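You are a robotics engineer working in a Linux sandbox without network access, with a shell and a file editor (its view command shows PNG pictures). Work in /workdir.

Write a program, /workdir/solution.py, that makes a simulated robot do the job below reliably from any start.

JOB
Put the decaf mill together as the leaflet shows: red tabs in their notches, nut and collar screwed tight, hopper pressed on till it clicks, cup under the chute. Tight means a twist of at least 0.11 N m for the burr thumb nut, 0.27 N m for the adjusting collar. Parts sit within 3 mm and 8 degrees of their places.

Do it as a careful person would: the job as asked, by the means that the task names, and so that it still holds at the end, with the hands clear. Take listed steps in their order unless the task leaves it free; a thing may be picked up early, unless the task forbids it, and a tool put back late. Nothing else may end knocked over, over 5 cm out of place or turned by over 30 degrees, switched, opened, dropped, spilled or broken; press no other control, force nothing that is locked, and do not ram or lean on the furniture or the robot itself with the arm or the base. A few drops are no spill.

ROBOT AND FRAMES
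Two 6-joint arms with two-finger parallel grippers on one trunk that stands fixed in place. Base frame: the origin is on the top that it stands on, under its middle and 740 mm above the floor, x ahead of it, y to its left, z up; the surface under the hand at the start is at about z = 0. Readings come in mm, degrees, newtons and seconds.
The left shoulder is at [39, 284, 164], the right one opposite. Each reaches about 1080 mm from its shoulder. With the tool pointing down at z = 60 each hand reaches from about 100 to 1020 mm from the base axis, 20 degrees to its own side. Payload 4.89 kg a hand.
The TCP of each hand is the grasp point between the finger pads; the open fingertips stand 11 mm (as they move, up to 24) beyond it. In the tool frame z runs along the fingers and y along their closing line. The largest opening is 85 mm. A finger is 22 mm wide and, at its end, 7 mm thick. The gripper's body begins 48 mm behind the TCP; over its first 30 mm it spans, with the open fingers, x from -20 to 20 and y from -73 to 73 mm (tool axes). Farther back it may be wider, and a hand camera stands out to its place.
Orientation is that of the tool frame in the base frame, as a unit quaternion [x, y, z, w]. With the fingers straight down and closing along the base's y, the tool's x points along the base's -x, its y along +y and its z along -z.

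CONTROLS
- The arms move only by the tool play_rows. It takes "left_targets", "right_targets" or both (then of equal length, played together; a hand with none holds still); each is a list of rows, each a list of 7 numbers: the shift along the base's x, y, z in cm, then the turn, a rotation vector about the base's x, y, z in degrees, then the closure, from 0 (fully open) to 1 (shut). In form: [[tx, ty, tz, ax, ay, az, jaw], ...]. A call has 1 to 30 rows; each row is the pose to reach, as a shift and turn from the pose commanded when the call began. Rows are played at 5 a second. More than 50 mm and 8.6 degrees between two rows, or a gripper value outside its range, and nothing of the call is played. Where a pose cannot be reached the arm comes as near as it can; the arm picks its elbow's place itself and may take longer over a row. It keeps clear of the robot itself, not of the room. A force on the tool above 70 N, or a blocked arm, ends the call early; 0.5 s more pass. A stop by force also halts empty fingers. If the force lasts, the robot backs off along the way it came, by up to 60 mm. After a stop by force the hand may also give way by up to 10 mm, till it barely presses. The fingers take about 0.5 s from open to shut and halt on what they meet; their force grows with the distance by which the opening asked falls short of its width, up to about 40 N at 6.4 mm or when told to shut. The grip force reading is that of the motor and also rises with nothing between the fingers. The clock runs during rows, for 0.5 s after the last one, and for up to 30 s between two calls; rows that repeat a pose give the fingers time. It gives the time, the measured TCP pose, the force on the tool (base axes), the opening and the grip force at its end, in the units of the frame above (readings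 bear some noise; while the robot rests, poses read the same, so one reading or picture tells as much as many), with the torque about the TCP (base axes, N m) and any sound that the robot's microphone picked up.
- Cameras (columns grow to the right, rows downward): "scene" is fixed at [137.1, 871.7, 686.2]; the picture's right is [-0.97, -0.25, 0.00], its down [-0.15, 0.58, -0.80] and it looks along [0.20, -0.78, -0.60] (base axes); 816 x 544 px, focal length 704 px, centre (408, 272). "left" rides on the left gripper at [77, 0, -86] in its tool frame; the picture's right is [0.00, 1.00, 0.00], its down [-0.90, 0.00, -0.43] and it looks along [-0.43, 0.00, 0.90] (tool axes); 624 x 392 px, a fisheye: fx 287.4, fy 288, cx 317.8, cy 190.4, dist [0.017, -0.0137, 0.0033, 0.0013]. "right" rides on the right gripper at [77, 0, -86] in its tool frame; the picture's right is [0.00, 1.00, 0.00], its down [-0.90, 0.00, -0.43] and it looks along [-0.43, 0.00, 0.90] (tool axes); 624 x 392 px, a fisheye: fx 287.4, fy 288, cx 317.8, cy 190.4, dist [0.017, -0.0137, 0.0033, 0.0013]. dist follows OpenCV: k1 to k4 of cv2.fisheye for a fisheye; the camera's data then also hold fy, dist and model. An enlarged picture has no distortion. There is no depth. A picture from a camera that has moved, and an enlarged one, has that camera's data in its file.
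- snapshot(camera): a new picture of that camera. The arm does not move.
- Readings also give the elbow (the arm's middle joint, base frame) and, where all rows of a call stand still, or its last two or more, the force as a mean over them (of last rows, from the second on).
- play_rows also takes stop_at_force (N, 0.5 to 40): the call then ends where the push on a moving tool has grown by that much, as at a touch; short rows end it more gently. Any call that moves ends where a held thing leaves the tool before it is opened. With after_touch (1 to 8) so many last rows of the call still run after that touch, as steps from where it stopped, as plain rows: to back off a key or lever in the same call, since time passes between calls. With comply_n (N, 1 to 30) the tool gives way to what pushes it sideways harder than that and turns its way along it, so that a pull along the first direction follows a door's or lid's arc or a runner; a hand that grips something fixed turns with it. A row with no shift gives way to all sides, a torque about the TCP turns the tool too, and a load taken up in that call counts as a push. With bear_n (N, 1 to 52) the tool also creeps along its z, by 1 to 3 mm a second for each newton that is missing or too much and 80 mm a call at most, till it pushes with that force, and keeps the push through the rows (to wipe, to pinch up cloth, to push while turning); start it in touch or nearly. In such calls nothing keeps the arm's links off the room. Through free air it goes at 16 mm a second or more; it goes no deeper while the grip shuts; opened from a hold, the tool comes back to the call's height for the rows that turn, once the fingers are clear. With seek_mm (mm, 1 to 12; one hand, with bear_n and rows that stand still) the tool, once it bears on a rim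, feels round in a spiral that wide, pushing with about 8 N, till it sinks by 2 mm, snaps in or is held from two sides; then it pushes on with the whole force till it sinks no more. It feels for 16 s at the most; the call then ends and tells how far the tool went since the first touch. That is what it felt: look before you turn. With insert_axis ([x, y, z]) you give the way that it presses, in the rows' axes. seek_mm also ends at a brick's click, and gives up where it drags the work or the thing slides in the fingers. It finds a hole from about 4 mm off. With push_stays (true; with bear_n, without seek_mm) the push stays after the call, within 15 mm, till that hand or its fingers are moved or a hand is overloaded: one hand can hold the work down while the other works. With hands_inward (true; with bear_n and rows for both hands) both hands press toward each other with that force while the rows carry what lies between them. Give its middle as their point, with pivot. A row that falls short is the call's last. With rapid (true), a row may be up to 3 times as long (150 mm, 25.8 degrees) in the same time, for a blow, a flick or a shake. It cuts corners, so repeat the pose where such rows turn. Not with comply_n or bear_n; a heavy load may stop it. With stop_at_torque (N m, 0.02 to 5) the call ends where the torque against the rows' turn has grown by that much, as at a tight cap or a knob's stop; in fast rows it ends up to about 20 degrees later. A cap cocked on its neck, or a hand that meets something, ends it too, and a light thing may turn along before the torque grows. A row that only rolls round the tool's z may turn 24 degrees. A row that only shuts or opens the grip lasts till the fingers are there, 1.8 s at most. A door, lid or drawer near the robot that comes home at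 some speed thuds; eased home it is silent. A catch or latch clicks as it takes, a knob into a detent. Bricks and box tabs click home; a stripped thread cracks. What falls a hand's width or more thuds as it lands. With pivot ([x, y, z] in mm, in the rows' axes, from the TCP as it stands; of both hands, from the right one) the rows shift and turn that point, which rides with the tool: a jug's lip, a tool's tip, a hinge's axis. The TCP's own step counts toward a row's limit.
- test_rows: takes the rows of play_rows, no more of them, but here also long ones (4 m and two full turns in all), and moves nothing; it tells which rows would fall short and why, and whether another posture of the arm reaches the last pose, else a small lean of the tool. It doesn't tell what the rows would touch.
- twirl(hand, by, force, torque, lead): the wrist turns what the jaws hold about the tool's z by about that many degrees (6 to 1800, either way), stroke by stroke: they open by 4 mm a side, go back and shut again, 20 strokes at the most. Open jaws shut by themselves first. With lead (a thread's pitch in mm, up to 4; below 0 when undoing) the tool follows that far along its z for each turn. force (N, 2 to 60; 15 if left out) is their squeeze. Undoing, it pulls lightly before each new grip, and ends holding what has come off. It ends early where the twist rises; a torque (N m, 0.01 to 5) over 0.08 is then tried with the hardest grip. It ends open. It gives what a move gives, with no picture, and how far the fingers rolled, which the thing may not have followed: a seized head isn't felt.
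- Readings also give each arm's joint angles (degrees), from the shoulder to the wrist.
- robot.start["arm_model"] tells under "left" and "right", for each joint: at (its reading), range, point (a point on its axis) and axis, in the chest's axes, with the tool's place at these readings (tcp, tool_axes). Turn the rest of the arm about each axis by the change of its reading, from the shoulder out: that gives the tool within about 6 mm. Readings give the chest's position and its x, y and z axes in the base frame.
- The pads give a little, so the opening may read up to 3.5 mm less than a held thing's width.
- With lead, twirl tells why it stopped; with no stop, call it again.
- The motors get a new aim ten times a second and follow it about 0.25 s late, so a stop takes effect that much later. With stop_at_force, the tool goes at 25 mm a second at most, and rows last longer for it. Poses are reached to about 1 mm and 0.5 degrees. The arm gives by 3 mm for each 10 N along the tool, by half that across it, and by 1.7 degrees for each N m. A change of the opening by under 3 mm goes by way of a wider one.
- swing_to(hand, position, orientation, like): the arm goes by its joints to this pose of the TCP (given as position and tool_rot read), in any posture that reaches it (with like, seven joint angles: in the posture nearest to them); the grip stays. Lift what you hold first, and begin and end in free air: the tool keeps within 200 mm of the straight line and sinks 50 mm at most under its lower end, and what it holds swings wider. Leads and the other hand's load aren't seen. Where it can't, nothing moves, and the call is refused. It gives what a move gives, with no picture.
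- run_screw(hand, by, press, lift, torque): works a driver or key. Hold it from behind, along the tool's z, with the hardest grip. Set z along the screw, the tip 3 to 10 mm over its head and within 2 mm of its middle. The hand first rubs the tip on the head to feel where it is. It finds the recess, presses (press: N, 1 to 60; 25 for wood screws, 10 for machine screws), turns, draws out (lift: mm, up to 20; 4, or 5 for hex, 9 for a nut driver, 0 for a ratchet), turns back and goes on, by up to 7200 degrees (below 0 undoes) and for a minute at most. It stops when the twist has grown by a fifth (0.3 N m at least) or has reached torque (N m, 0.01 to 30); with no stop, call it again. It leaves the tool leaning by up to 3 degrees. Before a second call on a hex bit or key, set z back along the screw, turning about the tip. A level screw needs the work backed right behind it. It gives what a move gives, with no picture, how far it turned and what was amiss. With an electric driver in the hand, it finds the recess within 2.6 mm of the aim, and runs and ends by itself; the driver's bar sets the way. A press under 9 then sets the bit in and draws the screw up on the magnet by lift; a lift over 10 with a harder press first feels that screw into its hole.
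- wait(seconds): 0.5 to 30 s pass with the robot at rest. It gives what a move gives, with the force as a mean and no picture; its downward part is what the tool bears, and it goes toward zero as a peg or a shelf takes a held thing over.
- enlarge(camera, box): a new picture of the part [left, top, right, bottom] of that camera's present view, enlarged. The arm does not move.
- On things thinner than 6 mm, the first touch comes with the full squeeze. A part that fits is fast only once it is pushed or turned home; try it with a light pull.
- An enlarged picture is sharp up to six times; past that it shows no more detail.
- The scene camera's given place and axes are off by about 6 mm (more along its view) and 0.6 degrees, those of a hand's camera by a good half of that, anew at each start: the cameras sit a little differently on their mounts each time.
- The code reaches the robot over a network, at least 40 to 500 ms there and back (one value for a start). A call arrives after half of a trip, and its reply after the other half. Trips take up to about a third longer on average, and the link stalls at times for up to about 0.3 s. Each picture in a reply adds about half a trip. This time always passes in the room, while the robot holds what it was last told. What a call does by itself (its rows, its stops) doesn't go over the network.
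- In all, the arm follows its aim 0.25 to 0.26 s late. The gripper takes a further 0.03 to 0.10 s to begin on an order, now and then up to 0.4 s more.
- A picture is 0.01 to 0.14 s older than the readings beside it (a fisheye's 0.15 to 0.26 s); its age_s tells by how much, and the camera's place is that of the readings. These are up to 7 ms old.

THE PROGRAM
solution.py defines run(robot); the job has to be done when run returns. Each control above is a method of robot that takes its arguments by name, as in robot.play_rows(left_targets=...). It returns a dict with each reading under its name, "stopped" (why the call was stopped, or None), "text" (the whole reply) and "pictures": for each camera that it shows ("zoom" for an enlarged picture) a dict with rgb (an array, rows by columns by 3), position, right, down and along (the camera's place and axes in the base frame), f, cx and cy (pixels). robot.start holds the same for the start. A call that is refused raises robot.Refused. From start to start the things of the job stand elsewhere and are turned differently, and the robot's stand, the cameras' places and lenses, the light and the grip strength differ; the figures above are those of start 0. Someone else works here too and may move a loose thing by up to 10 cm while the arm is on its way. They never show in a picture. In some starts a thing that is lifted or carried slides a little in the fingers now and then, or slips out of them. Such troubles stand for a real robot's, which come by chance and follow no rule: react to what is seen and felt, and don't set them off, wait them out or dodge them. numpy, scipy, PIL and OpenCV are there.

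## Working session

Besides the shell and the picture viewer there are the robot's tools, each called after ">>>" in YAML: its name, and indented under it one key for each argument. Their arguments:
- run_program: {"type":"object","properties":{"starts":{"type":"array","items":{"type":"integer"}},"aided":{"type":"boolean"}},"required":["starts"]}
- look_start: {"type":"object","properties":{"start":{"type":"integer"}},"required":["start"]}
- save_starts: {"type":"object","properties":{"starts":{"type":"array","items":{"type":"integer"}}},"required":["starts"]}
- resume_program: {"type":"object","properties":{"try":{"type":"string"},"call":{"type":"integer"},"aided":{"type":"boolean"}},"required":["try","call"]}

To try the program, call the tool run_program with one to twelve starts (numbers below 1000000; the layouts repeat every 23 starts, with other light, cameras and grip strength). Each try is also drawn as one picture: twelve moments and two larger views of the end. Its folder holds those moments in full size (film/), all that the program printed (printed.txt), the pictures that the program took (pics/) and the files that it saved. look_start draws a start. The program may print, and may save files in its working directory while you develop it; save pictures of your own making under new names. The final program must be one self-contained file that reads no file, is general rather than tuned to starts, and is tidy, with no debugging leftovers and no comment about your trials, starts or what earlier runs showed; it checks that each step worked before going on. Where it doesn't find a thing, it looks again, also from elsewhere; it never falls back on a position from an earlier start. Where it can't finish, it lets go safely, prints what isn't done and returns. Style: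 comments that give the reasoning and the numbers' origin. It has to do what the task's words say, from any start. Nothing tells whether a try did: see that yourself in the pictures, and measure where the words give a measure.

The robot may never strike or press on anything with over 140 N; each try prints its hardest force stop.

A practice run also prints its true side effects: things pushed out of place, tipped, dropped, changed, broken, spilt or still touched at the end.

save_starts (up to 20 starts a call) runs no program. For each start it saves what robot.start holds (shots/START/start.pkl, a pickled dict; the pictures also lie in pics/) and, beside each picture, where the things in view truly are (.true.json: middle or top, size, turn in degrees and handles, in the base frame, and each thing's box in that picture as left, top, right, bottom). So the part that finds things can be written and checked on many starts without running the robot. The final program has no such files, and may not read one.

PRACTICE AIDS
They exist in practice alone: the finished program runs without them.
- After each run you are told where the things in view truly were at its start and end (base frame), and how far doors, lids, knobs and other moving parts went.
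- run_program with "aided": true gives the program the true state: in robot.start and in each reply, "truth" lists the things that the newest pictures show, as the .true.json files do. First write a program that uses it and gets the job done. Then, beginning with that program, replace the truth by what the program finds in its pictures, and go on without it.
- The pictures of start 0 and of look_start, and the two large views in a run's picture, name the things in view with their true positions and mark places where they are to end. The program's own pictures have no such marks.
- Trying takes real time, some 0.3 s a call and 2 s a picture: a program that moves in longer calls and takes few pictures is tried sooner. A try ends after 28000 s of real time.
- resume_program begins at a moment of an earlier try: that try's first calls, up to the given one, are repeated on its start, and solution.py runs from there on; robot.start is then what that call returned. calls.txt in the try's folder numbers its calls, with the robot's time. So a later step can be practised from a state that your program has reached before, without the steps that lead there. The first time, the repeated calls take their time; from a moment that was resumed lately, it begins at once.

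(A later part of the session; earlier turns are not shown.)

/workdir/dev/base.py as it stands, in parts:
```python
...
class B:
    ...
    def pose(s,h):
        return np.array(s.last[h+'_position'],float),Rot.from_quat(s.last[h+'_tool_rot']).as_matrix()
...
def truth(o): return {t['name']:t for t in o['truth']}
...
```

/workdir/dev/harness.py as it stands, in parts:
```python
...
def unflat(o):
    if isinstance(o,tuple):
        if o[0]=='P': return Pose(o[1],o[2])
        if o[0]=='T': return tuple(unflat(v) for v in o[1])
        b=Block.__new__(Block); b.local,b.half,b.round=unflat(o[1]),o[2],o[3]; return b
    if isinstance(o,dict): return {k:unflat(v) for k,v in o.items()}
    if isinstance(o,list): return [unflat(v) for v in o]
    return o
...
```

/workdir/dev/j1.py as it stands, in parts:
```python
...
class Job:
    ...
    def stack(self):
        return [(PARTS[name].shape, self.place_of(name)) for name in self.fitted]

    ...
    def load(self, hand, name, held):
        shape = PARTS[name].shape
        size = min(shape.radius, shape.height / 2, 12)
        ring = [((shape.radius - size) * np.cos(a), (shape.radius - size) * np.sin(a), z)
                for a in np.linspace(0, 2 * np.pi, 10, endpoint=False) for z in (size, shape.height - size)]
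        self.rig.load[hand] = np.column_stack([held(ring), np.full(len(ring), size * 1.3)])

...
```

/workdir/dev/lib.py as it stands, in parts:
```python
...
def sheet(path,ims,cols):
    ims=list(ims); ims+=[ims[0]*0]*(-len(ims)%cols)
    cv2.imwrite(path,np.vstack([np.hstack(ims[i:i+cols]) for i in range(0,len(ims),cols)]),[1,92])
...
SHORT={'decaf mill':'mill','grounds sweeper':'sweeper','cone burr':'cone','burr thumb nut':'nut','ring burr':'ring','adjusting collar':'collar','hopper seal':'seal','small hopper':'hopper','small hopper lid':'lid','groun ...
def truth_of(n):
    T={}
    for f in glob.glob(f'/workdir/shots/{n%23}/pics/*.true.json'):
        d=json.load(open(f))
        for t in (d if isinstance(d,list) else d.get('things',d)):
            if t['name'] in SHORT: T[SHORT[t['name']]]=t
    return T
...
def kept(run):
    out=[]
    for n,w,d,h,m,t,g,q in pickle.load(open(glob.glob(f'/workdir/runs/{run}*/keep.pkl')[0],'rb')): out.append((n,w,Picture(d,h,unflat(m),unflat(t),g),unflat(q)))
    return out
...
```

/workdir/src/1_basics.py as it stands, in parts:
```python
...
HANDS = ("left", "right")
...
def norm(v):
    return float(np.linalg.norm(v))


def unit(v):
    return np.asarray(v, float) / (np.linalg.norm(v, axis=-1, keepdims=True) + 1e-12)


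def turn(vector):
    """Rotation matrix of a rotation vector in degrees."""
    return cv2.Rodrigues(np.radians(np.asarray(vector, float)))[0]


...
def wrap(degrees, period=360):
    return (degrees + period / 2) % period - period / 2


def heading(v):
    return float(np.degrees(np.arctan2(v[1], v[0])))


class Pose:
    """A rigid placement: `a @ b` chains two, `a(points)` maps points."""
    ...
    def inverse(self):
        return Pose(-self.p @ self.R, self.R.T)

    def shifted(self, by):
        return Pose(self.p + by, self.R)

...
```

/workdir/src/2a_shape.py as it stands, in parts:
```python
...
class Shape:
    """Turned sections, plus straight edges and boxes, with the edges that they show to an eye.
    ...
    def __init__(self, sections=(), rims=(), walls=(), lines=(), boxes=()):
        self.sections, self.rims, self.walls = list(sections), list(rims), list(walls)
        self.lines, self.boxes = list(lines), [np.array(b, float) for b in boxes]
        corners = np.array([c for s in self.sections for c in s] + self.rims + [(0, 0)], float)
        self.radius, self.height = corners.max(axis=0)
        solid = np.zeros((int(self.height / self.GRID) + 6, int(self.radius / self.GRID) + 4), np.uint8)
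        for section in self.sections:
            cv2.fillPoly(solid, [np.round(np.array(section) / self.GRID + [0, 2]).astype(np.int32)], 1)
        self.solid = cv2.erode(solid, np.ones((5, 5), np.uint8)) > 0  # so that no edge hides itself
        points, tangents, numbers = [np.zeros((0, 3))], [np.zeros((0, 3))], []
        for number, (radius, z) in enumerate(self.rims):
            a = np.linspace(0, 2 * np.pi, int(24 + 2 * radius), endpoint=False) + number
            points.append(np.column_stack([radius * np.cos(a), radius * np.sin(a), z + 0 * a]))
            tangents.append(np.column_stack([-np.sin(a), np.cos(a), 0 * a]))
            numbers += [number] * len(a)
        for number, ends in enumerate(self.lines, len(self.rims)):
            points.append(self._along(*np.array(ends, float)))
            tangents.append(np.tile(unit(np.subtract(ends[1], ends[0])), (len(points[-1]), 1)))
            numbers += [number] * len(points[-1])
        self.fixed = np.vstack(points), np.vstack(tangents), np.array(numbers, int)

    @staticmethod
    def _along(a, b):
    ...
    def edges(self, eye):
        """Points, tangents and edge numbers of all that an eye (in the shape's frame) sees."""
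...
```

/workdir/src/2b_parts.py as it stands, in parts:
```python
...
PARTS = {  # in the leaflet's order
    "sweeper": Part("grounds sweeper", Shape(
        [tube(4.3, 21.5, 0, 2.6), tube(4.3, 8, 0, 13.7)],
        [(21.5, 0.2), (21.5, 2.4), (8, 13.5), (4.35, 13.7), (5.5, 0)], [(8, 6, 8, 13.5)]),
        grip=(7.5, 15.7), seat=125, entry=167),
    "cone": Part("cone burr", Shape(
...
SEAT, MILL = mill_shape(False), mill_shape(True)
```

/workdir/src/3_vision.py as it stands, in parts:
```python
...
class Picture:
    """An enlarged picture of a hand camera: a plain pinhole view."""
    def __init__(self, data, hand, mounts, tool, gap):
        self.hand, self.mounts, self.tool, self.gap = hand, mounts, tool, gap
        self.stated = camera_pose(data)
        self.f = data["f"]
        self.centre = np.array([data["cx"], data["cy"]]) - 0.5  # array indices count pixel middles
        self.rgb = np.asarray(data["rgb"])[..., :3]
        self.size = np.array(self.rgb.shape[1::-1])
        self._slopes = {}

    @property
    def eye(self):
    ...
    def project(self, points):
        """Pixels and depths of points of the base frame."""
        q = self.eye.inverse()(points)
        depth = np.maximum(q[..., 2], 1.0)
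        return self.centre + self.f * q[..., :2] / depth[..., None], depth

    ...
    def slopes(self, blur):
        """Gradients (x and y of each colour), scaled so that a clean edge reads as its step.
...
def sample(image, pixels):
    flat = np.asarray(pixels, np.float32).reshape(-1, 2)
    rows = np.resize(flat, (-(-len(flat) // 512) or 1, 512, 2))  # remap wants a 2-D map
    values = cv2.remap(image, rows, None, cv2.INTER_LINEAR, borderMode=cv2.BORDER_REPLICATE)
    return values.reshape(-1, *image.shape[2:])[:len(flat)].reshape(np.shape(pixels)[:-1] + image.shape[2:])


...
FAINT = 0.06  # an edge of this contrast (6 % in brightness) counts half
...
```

```bash
cd /workdir
cat >> dev/lib.py <<'EOF'
ALL=sorted((int(d.split('start')[1]),d.split('/')[-1]) for r in('020','021','022') for d in glob.glob(f'/workdir/runs/{r}_start*') if not(r=='022' and int(d.split('start')[1])>23))
def survey(s):
    run=dict(ALL)[s]; K=[k for k in kept(run+'/..'+'/'+run+'/')[:8]] if False else None
    out=[]; M={h:Pose() for h in HANDS}
    for n,w,d,h,m,t,g,q in pickle.load(open(f'/workdir/runs/{run}/keep.pkl','rb'))[:8]:
        p=Picture(d,h,M,unflat(t),g); p.joints=w; out.append(p)
    T=pickle.load(open(f'/workdir/runs/{run}/truth.pkl','rb'))
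    for k,v in truth_of(s).items(): T.setdefault(k,v)
    return out,T
EOF
cat > dev/d0.py <<'EOF'
exec(open('/workdir/dev/lib.py').read())
for s,_ in ALL:
    if s>22: continue
    P,T=survey(s); print(s,{n:round(T[n].get('tilt',0)) for n in PARTS if n in T and abs(T[n].get('tilt',0))>3},[n for n in SHORT.values() if n not in T], [(np.round(T[b]['centre'][:2]).tolist(),round(T[b]['yaw'])) for b in('b1','b2','leaflet') if b in T])
print(T['leaflet'],T['b1'],T['nut'])
P,T=survey(19); sheet('view/a.jpg',[cv2.resize(p.rgb[...,::-1],(470,470)) for p in P],4)
EOF
python3 dev/d0.py
```

```text
0 {'ring': 11, 'collar': 12, 'hopper': 14} [] [([340.0, 220.0], -90), ([338.0, -177.0], -89), ([612.0, 332.0], -91)]
1 {'seal': 18, 'lid': 7} [] [([340.0, 170.0], -90), ([349.0, -252.0], -94), ([603.0, 210.0], -87)]
2 {'seal': 10} [] [([340.0, 170.0], -90), ([340.0, -250.0], -90), ([598.0, 256.0], -94)]
3 {'lid': 13} [] [([344.0, 176.0], -92), ([340.0, -250.0], -90), ([594.0, 215.0], -87)]
4 {'seal': 12} [] [([345.0, 226.0], -91), ([340.0, -204.0], -89), ([594.0, 360.0], -90)]
5 {'sweeper': 18, 'cone': 29} [] [([338.0, 223.0], -88), ([348.0, -203.0], -95), ([604.0, 289.0], -90)]
6 {'seal': 9, 'lid': 11} ['b1'] [([240.0, -200.0], -90), ([510.0, 256.0], -89)]
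7 {'seal': 10} [] [([339.0, 204.0], -90), ([340.0, -200.0], -90), ([612.0, 345.0], -90)]
8 {'ring': 10, 'hopper': 10} [] [([240.0, 220.0], -90), ([231.0, -193.0], -86), ([510.0, 338.0], -88)]
9 {'sweeper': 20, 'ring': 9, 'cup': 15} [] [([340.0, 220.0], -90), ([340.0, -200.0], -90), ([602.0, 327.0], -90)]
10 {'cone': 21, 'nut': 180, 'lid': 7, 'cup': 11} [] [([340.0, 170.0], -90), ([340.0, -250.0], -90), ([612.0, 272.0], -92)]
11 {'nut': 180, 'lid': 11} [] [([340.0, 170.0], -90), ([340.0, -250.0], -90), ([600.0, 258.0], -88)]
12 {'hopper': 14, 'lid': 12} ['b1', 'b2'] [([518.0, 268.0], -90)]
13 {} [] [([331.0, 172.0], -88), ([333.0, -259.0], -92), ([614.0, 218.0], -91)]
14 {} [] [([340.0, 220.0], -90), ([340.0, -200.0], -90), ([601.0, 329.0], -90)]
15 {'sweeper': 18, 'cup': 12} [] [([290.0, 270.0], -90), ([293.0, -150.0], -90), ([551.0, 325.0], -91)]
16 {'collar': 11} [] [([339.0, 172.0], -88), ([337.0, -247.0], -94), ([603.0, 271.0], -91)]
17 {'cone': 18, 'ring': 21, 'seal': 12, 'hopper': 17} ['b1', 'b2'] [([512.0, 297.0], -88)]
18 {'sweeper': 14, 'ring': 13, 'lid': 13} [] [([340.0, 220.0], -90), ([344.0, -193.0], -90), ([589.0, 282.0], -88)]
19 {'lid': 8} [] [([240.0, 270.0], -90), ([240.0, -150.0], -90), ([507.0, 375.0], -93)]
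20 {'sweeper': 18, 'lid': 7} [] [([340.0, 220.0], -90), ([332.0, -197.0], -97), ([621.0, 323.0], -90)]
21 {} [] [([340.0, 220.0], -90), ([340.0, -200.0], -90), ([583.0, 319.0], -89)]
22 {'cone': 20} [] [([340.0, 270.0], -90), ([340.0, -150.0], -90), ([596.0, 329.0], -93)]
{'name': 'mill leaflet', 'centre': [596.0, 329.0, 133.0], 'size': [420.0, 193.0, 265.0], 'yaw': -93.0, 'tilt': 0, 'foot_top_z': [0.0, 265.0]} {'name': 'mill parts board', 'centre': [340.0, 270.0, 4.0], 'size': [210.0, 250.0, 8.0], 'yaw': -90.0, 'tilt': 0, 'foot_top_z': [0.0, 8.0]} {'name': 'burr thumb nut', 'centre': [438.0, 233.0, 15.0], 'size': [18.0, 18.0, 14.0], 'yaw': 75.0, 'tilt': 0, 'foot_top_z': [8.0, 23.0]}
```

View /workdir/view/a.jpg

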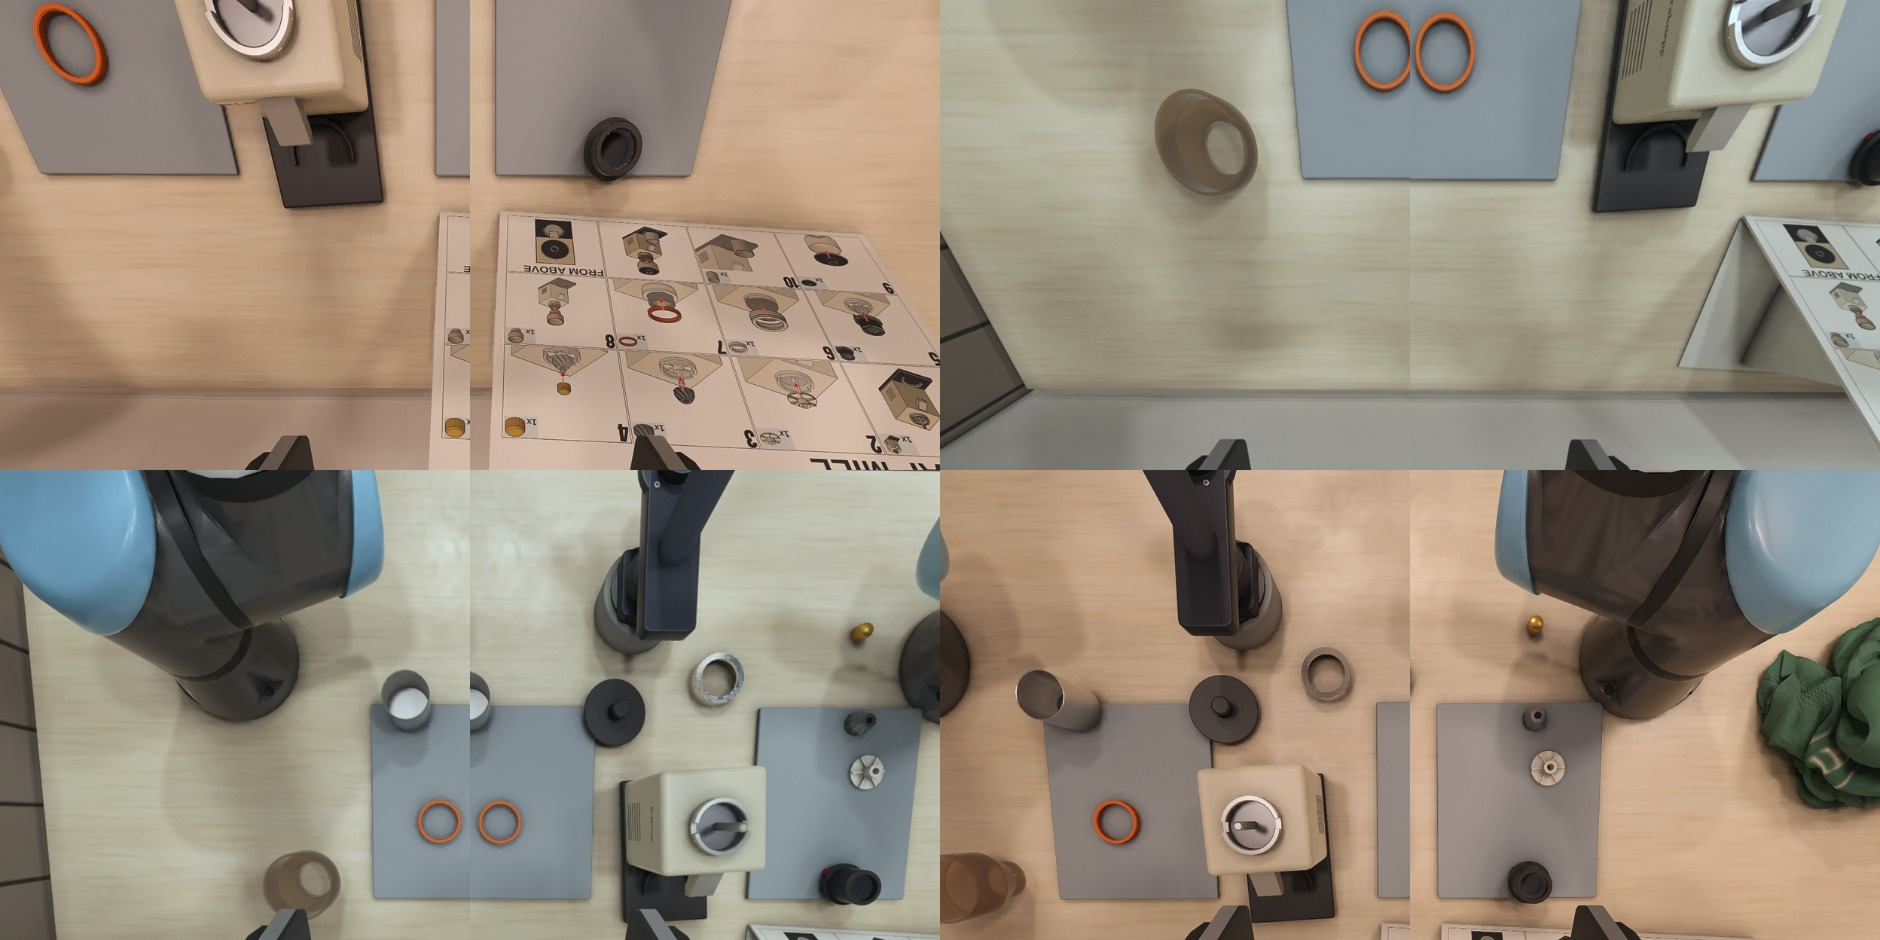

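```bash
cd /workdir && cat > dev/d1.py <<'EOF'
exec(open('/workdir/dev/lib.py').read())
# rectify the leaflet's face for a range of slopes, from two cameras
ims=[]
for s in (6,19):
  P,T=survey(s); L=T['leaflet']; pose=Pose([*L['centre'][:2],0],turn((L['yaw']+90)*Z))
  for slope in (58,63):
    u,v=np.meshgrid(230-np.arange(460),310-np.arange(330)); a=np.radians(slope)
    pts=pose(np.stack([-96.5+v*np.cos(a),u,v*np.sin(a)+1],-1)); acc=[]
    for p in (P[1],P[7],P[3]):
        px=p.project(pts)[0]; ok=np.all((px>0)&(px<624),-1); acc.append(sample(p.rgb,px)[...,1]*ok)
    ims.append(cv2.resize(np.stack(acc,-1).astype(np.uint8),None,fx=2,fy=2))
sheet('view/a.jpg',ims,2)
EOF
python3 dev/d1.py
```

```text
(no output)
```

View /workdir/view/a.jpg

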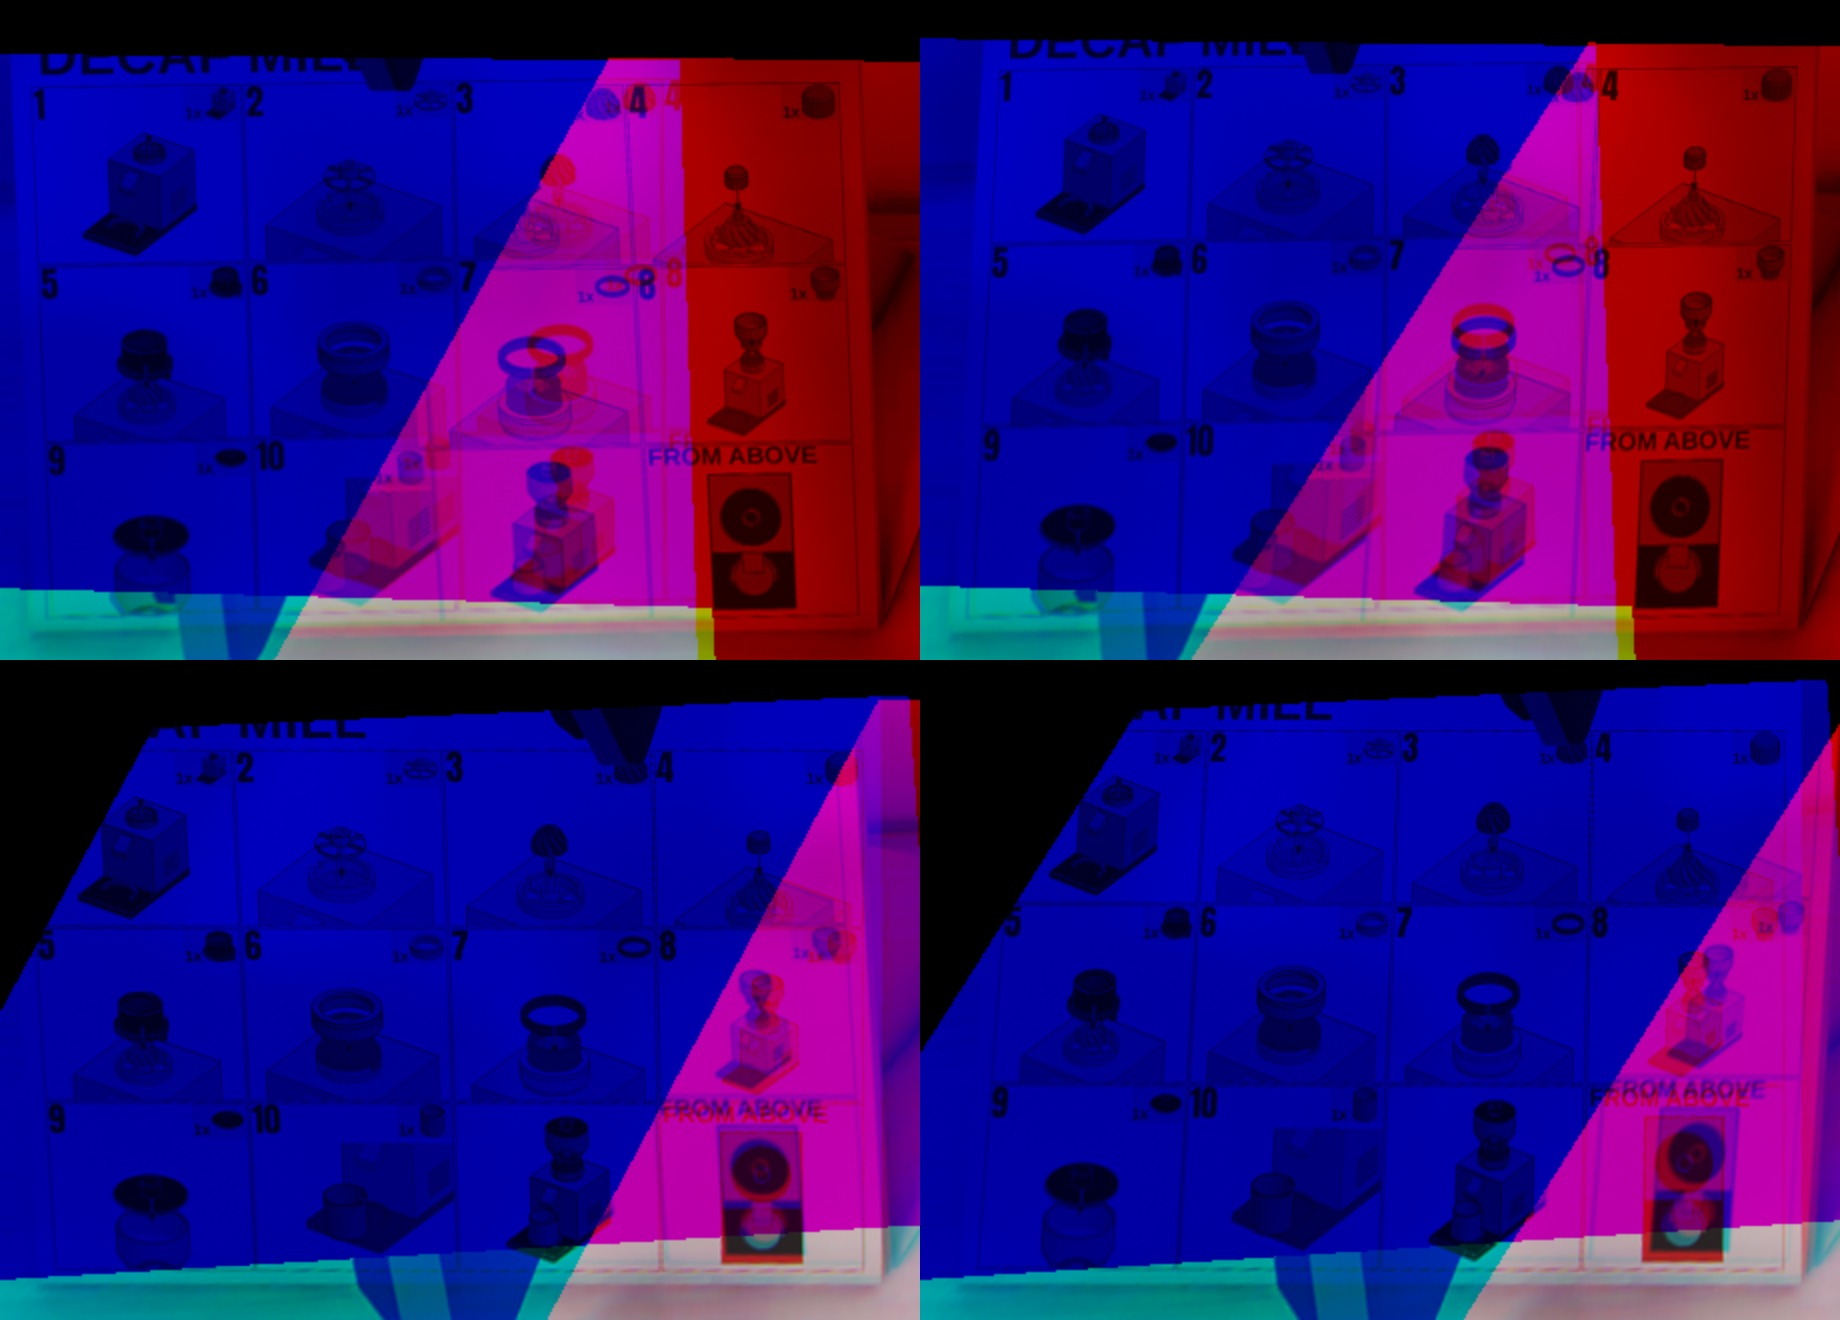

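```bash
cd /workdir && cat > src/3b_search.py <<'EOF'

def edge_field(picture, blur):
    """Edge directions as doubled-angle vectors of length 0 to 1, spread over `blur` pixels, and
    a third layer that is 0 where the view is blocked. Clutter cancels out in such a field."""
    level = int(round(2 * np.log2(max(blur, 1.5))))
    if level not in picture.fields:
        gx, gy = picture.slopes(1.4)
        strength = np.mean(gx * gx + gy * gy, axis=-1, keepdims=True) + FAINT ** 2
        field = np.dstack([np.mean(gx * gx - gy * gy, axis=-1), np.mean(2 * gx * gy, axis=-1)]) / strength
        sigma = 2 ** (level / 2)
        field = cv2.GaussianBlur(field * picture.open[..., None], (0, 0), sigma) * np.hypot(1, sigma / 1.5)
        field /= np.sqrt(0.5 + np.sum(field ** 2, axis=-1, keepdims=True))
        picture.fields = dict(list(picture.fields.items())[-2:])
        picture.fields[level] = np.dstack([field, np.ones_like(field)[..., :1]]) * picture.open[..., None]
    return picture.fields[level]


def scan(pictures, shape, R, places, slack):
    """How well (-1 to 1) the pictures bear out the shape, turned by R, at each of many places."""
    total, seen = np.zeros((2, len(places)))
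    tiles = np.unique((places[:, :2] - places[:, :2].min(axis=0)) // 150 @ [1, 100], return_inverse=True)[1]
    for tile in range(tiles.max() + 1):  # within a tile the shape looks much the same
        here = np.flatnonzero(tiles == tile)
        pose = Pose(places[here].mean(axis=0), R)
        for picture in pictures:
            eye = picture.eye
            pixels, depth = picture.project(places[here] + R[:, 2] * shape.height / 2)
            spare = shape.span * picture.f / depth[:, None]
            near = here[np.all((pixels > -spare) & (pixels < picture.size + spare), axis=1) & (depth > 60)]
            points, tangents, _ = shape.edges(pose.inverse()(eye.p)) if len(near) else ((), (), ())
            if len(points) < 8:
                continue
            thin = np.linspace(0, len(points) - 1, min(len(points), 70)).astype(int)
            points, tangents = pose(points[thin]), tangents[thin] @ R.T
            (start, depth), (end, _) = picture.project(points), picture.project(points + tangents)
            tx, ty = unit(end - start).T
            shifts = ((places[near] - pose.p) @ eye.R).astype(np.float32)
            x, y, z = (shifts[:, k, None] + eye.inverse()(points)[:, k].astype(np.float32) for k in range(3))
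            z = np.float32(picture.f) / np.maximum(z, 30)
            field = edge_field(picture, slack * picture.f / max(np.median(depth), 60))
            read = cv2.remap(field, x * z + np.float32(picture.centre[0]), y * z + np.float32(picture.centre[1]),
                             cv2.INTER_LINEAR)
            total[near] += (read[..., 0] @ (ty * ty - tx * tx) - read[..., 1] @ (2 * tx * ty)) / len(thin)
            seen[near] += read[..., 2].mean(axis=1)
    return total / (seen + 0.4)  # what is hardly in view cannot score high


def grid(middle, reach, step):
    """Places on a level grid, up to `reach` (one number, or one for x and one for y) from the middle."""
    xs, ys = (step * np.arange(-(r // step), r // step + 1) for r in np.broadcast_to(reach, 2))
    return np.array([(x, y, 0) for x in xs for y in ys], float) + middle


def best_places(pictures, shape, stances, places, slack, count=1, apart=20):
    """The best poses, well apart, of a shape put in each of its stances (poses) at each place."""
    scores = np.array([scan(pictures, shape, stance.R, places + stance.p, slack) for stance in stances])
    which, scores, found = scores.argmax(axis=0), scores.max(axis=0), []
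    for _ in range(count):
        k = scores.argmax()
        found.append((float(scores[k]), stances[which[k]].shifted(places[k])))
        scores[np.linalg.norm(places - places[k], axis=1) < apart] = -1
    return found

EOF
python3 - <<'EOF'
s=open('/workdir/src/3_vision.py').read()
s=s.replace("""        self._slopes = {}

    @property""","""        self.open = np.ones(self.rgb.shape[:2], np.float32)  # 0 where known things block the view
        self._slopes, self.fields = {}, {}

    def blank(self, points):
        \"\"\"Leave out of searches the part of the picture that these points span.\"\"\"
        pixels, depth = self.project(points)
        if np.any(depth > 20):
            cv2.fillConvexPoly(self.open, cv2.convexHull(np.clip(pixels[depth > 20], -9000, 9000).astype(np.int32)), 0)
            self.fields = {}

    @property""")
open('/workdir/src/3_vision.py','w').write(s)
s=open('/workdir/src/2a_shape.py').read()
s=s.replace("""        self.fixed = np.vstack(points), np.vstack(tangents), np.array(numbers, int)
""","""        self.fixed = np.vstack(points), np.vstack(tangents), np.array(numbers, int)
        self.span = np.linalg.norm(self.fixed[0] - Z * self.height / 2, axis=1).max()
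""")
open('/workdir/src/2a_shape.py','w').write(s)
s=open('/workdir/src/2b_parts.py').read()
s=s.rstrip('\n')+'''

# The boards that most parts lie on, and the leaflet: an easel whose face, with its printed grid,
# leans back at 59 degrees from the middle of its lower edge.
BOARD = Shape(lines=[((s * 125, -100, 7), (s * 125, 100, 7)) for s in (-1, 1)]
              + [((-120, s * 105, 7), (120, s * 105, 7)) for s in (-1, 1)])
FACE = Pose(R=turn(-59 * Y))
LEAFLET = Shape(lines=[FACE([(up, -202, 0), (up, 202, 0)]) for up in (0, 8, 95, 183, 271)]
                + [FACE([(8, y, 0), (271, y, 0)]) for y in (-210, -202, -101, 0, 101, 202, 210)])

'''
open('/workdir/src/2b_parts.py','w').write(s)
EOF
cat > dev/d2.py <<'EOF'
exec(open('/workdir/dev/lib.py').read())
def spun(yaws): return [Pose(R=turn(y*Z)) for y in yaws]
for s,_ in ALL[int(sys.argv[1])::2]:
    P,T=survey(s); m=T['mill']; mill=Pose([*m['centre'][:2],0],turn((m['yaw']-90)*Z))@Pose([-34,0,0])
    t=time.time(); c=best_places(P,SEAT,[Pose()],grid((350,0,0),(300,400),4),2.5,3); t1=time.time()-t
    r=[best_places(P,MILL,spun(range(0,360,5)),grid(p.p,4,4),3)[0] for _,p in c]; t2=time.time()-t
    print(s,'seat',[round(a,2) for a,_ in c],'mill',[round(a,2) for a,_ in r],(r[0][1].p-mill.p)[:2],round(wrap(heading(r[0][1].R[:,0])-heading(mill.R[:,0]))),end=' ')
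    L=T['leaflet']; Lp=Pose([*L['centre'][:2],0],turn((L['yaw']+90)*Z))@Pose([-99,0,0])
    c=best_places(P,LEAFLET,spun((-6,-3,0,3,6)),grid((480,200,0),(200,300),8),5,2,40); t3=time.time()-t
    print('leaf',[round(a,2) for a,_ in c],(c[0][1].p-Lp.p)[:2],round(heading(c[0][1].R[:,0])-heading(Lp.R[:,0])),end=' ')
    c=best_places(P,BOARD,spun((-9,-6,-3,0,3,6,9)),grid((330,0,0),(200,400),8),5,3,100); t4=time.time()-t
    print('board',[round(a,2) for a,_ in c],[min(round(norm(p.p[:2]-T[b]['centre'][:2])) for b in('b1','b2','mill') if b in T) for _,p in c],np.round([t1,t2,t3,t4],1))
EOF
export OMP_NUM_THREADS=1 OPENBLAS_NUM_THREADS=1; python3 dev/d2.py 0 > /tmp/a & python3 dev/d2.py 1 > /tmp/b; wait; cat /tmp/a /tmp/b
```

```text
0 seat [0.49, 0.29, 0.29] mill [0.53, 0.24, 0.24] [ 0.02 -1.81] -3 leaf [0.58, 0.41] [6.98 2.27] -2 board [0.65, 0.6, 0.34] [4, 8, 21] [ 9.1 15.1 16.7 18.9]
2 seat [0.63, 0.32, 0.29] mill [0.64, 0.29, 0.25] [-0.98 -0.81] -3 leaf [0.57, 0.42] [4.76 1.09] -2 board [0.73, 0.54, 0.42] [6, 3, 9] [ 7.8 12.4 14.5 15.9]
4 seat [0.52, 0.36, 0.29] mill [0.54, 0.28, 0.24] [0.75 2.14] -2 leaf [0.5, 0.37] [9. 0.] 0 board [0.72, 0.67, 0.52] [2, 4, 212] [ 6.4 11.8 13.5 15.1]
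6 seat [0.59, 0.37, 0.32] mill [0.6, 0.31, 0.25] [-2.48 -0.1 ] 0 leaf [0.64, 0.48] [-3.02  1.73] -1 board [0.69, 0.59, 0.43] [216, 6, 251] [ 6.6 10.8 11.9 13.2]
8 seat [0.6, 0.34, 0.3] mill [0.58, 0.3, 0.31] [0. 2.] 0 leaf [0.58, 0.47] [-3.06  1.46] 1 board [0.73, 0.63, 0.44] [4, 9, 15] [ 5.8  9.2 10.8 12.5]
10 seat [0.57, 0.38, 0.38] mill [0.59, 0.28, 0.35] [0.05 0.22] 2 leaf [0.56, 0.42] [-1.06 -3.46] -1 board [0.74, 0.68, 0.55] [3, 3, 18] [ 6.9 12.2 14.  16.1]
12 seat [0.6, 0.33, 0.31] mill [0.61, 0.26, 0.25] [-2.25 -0.86] 3 leaf [0.58, 0.46] [-3. -4.] 0 board [0.73, 0.61, 0.5] [230, 192, 278] [ 6.8 11.9 13.  14.5]
14 seat [0.48, 0.4, 0.34] mill [0.53, 0.32, 0.26] [-1.26 -0.93] 2 leaf [0.56, 0.38] [ 2. -1.] 0 board [0.74, 0.72, 0.51] [4, 2, 14] [ 7.5 13.9 15.2 16.7]
16 seat [0.62, 0.31, 0.3] mill [0.64, 0.27, 0.25] [-0.81  0.45] -1 leaf [0.59, 0.43] [-0.02 -0.73] -2 board [0.72, 0.69, 0.48] [1, 4, 16] [ 6.2  9.5 12.2 14.5]
18 seat [0.54, 0.39, 0.36] mill [0.57, 0.33, 0.23] [1.42 1.68] 1 leaf [0.59, 0.4] [5.94 1.46] -2 board [0.65, 0.59, 0.44] [2, 4, 16] [ 7.3 13.4 15.1 16.5]
20 seat [0.57, 0.35, 0.33] mill [0.6, 0.29, 0.25] [ 0.01 -0.41] 1 leaf [0.62, 0.43] [6. 5.] 0 board [0.7, 0.57, 0.46] [4, 7, 13] [ 6.7 12.2 14.2 16.3]
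22 seat [0.55, 0.38, 0.38] mill [0.56, 0.36, 0.27] [-0.99  4.41] 4 leaf [0.53, 0.39] [-1.14  1.82] 0 board [0.64, 0.55, 0.51] [3, 18, 3] [ 7.5 12.8 14.6 16.2]
33 seat [0.58, 0.39, 0.36] mill [0.61, 0.27, 0.28] [-3.95 -7.78] -3 leaf [0.62, 0.45] [-1.06 -3.46] -1 board [0.75, 0.68, 0.56] [12, 3, 28] [ 7.3 12.7 13.9 15.4]
40 seat [0.65, 0.37, 0.36] mill [0.62, 0.27, 0.29] [2.52 0.9 ] 0 leaf [0.59, 0.46] [2.94 2.46] -2 board [0.67, 0.61, 0.41] [4, 7, 14] [ 7.2 12.3 14.2 16.5]
1 seat [0.67, 0.48, 0.34] mill [0.66, 0.38, 0.26] [ 3.05 -0.22] -2 leaf [0.56, 0.41] [7.86 3.18] 0 board [0.71, 0.61, 0.41] [3, 6, 218] [ 8.9 16.4 18.7 21.5]
3 seat [0.5, 0.32, 0.32] mill [0.48, 0.31, 0.28] [ 0.02 -3.19] -2 leaf [0.6, 0.42] [ 0.86 -1.82] 0 board [0.67, 0.57, 0.5] [2, 3, 32] [ 8.4 14.3 16.2 18.1]
5 seat [0.55, 0.41, 0.31] mill [0.58, 0.33, 0.21] [-4.  2.] 0 leaf [0.63, 0.43] [-1. -1.] 0 board [0.65, 0.59, 0.43] [10, 1, 10] [ 6.7 11.2 13.  14.5]
7 seat [0.49, 0.33, 0.3] mill [0.51, 0.26, 0.28] [ 4. -2.] 0 leaf [0.57, 0.42] [-1. -1.] 3 board [0.62, 0.53, 0.38] [4, 6, 10] [ 5.6  8.9 10.6 11.9]
9 seat [0.55, 0.36, 0.31] mill [0.6, 0.3, 0.24] [-2.92 -0.63] -1 leaf [0.61, 0.41] [1. 1.] 0 board [0.67, 0.53, 0.37] [4, 2, 14] [ 5.7 10.3 11.8 13.1]
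11 seat [0.59, 0.34, 0.33] mill [0.62, 0.31, 0.27] [ 4.02 -2.19] -2 leaf [0.59, 0.47] [2.94 1.46] -2 board [0.69, 0.58, 0.52] [3, 6, 7] [ 7.5 12.4 14.2 15.9]
13 seat [0.55, 0.37, 0.32] mill [0.56, 0.28, 0.25] [-4.02 -7.19] 2 leaf [0.56, 0.41] [-3.02 -3.73] 1 board [0.78, 0.68, 0.54] [4, 6, 218] [ 7.8 14.3 16.2 18. ]
15 seat [0.63, 0.35, 0.33] mill [0.6, 0.31, 0.31] [-1.  2.] 0 leaf [0.56, 0.39] [3.98 1.27] 1 board [0.63, 0.62, 0.43] [5, 2, 38] [ 7.  10.5 12.3 14.1]
17 seat [0.65, 0.39, 0.39] mill [0.61, 0.31, 0.27] [ 2.52 -3.1 ] 0 leaf [0.63, 0.51] [ 2.94 -5.54] 1 board [0.7, 0.61, 0.43] [219, 214, 276] [ 6.6 13.7 15.6 17.3]
19 seat [0.61, 0.29, 0.28] mill [0.61, 0.25, 0.25] [-0.05 -2.22] 2 leaf [0.67, 0.46] [-0.14 -4.18] 0 board [0.73, 0.65, 0.45] [6, 3, 290] [ 8.1 12.7 14.6 16.6]
21 seat [0.6, 0.33, 0.31] mill [0.6, 0.23, 0.32] [0. 2.] 0 leaf [0.57, 0.38] [3.98 2.73] -1 board [0.69, 0.62, 0.5] [4, 2, 10] [ 6.7 11.5 13.  15.1]
29 seat [0.61, 0.35, 0.32] mill [0.59, 0.3, 0.26] [1.52 3.9 ] 0 leaf [0.65, 0.48] [4.98 1.73] -1 board [0.69, 0.61, 0.44] [4, 2, 5] [ 8.1 13.4 15.3 17.4]
35 seat [0.57, 0.36, 0.34] mill [0.57, 0.28, 0.29] [ 1.75 -4.86] 3 leaf [0.64, 0.52] [-3. -4.] 0 board [0.73, 0.61, 0.46] [7, 3, 34] [ 6.5 12.5 14.1 16.3]
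```

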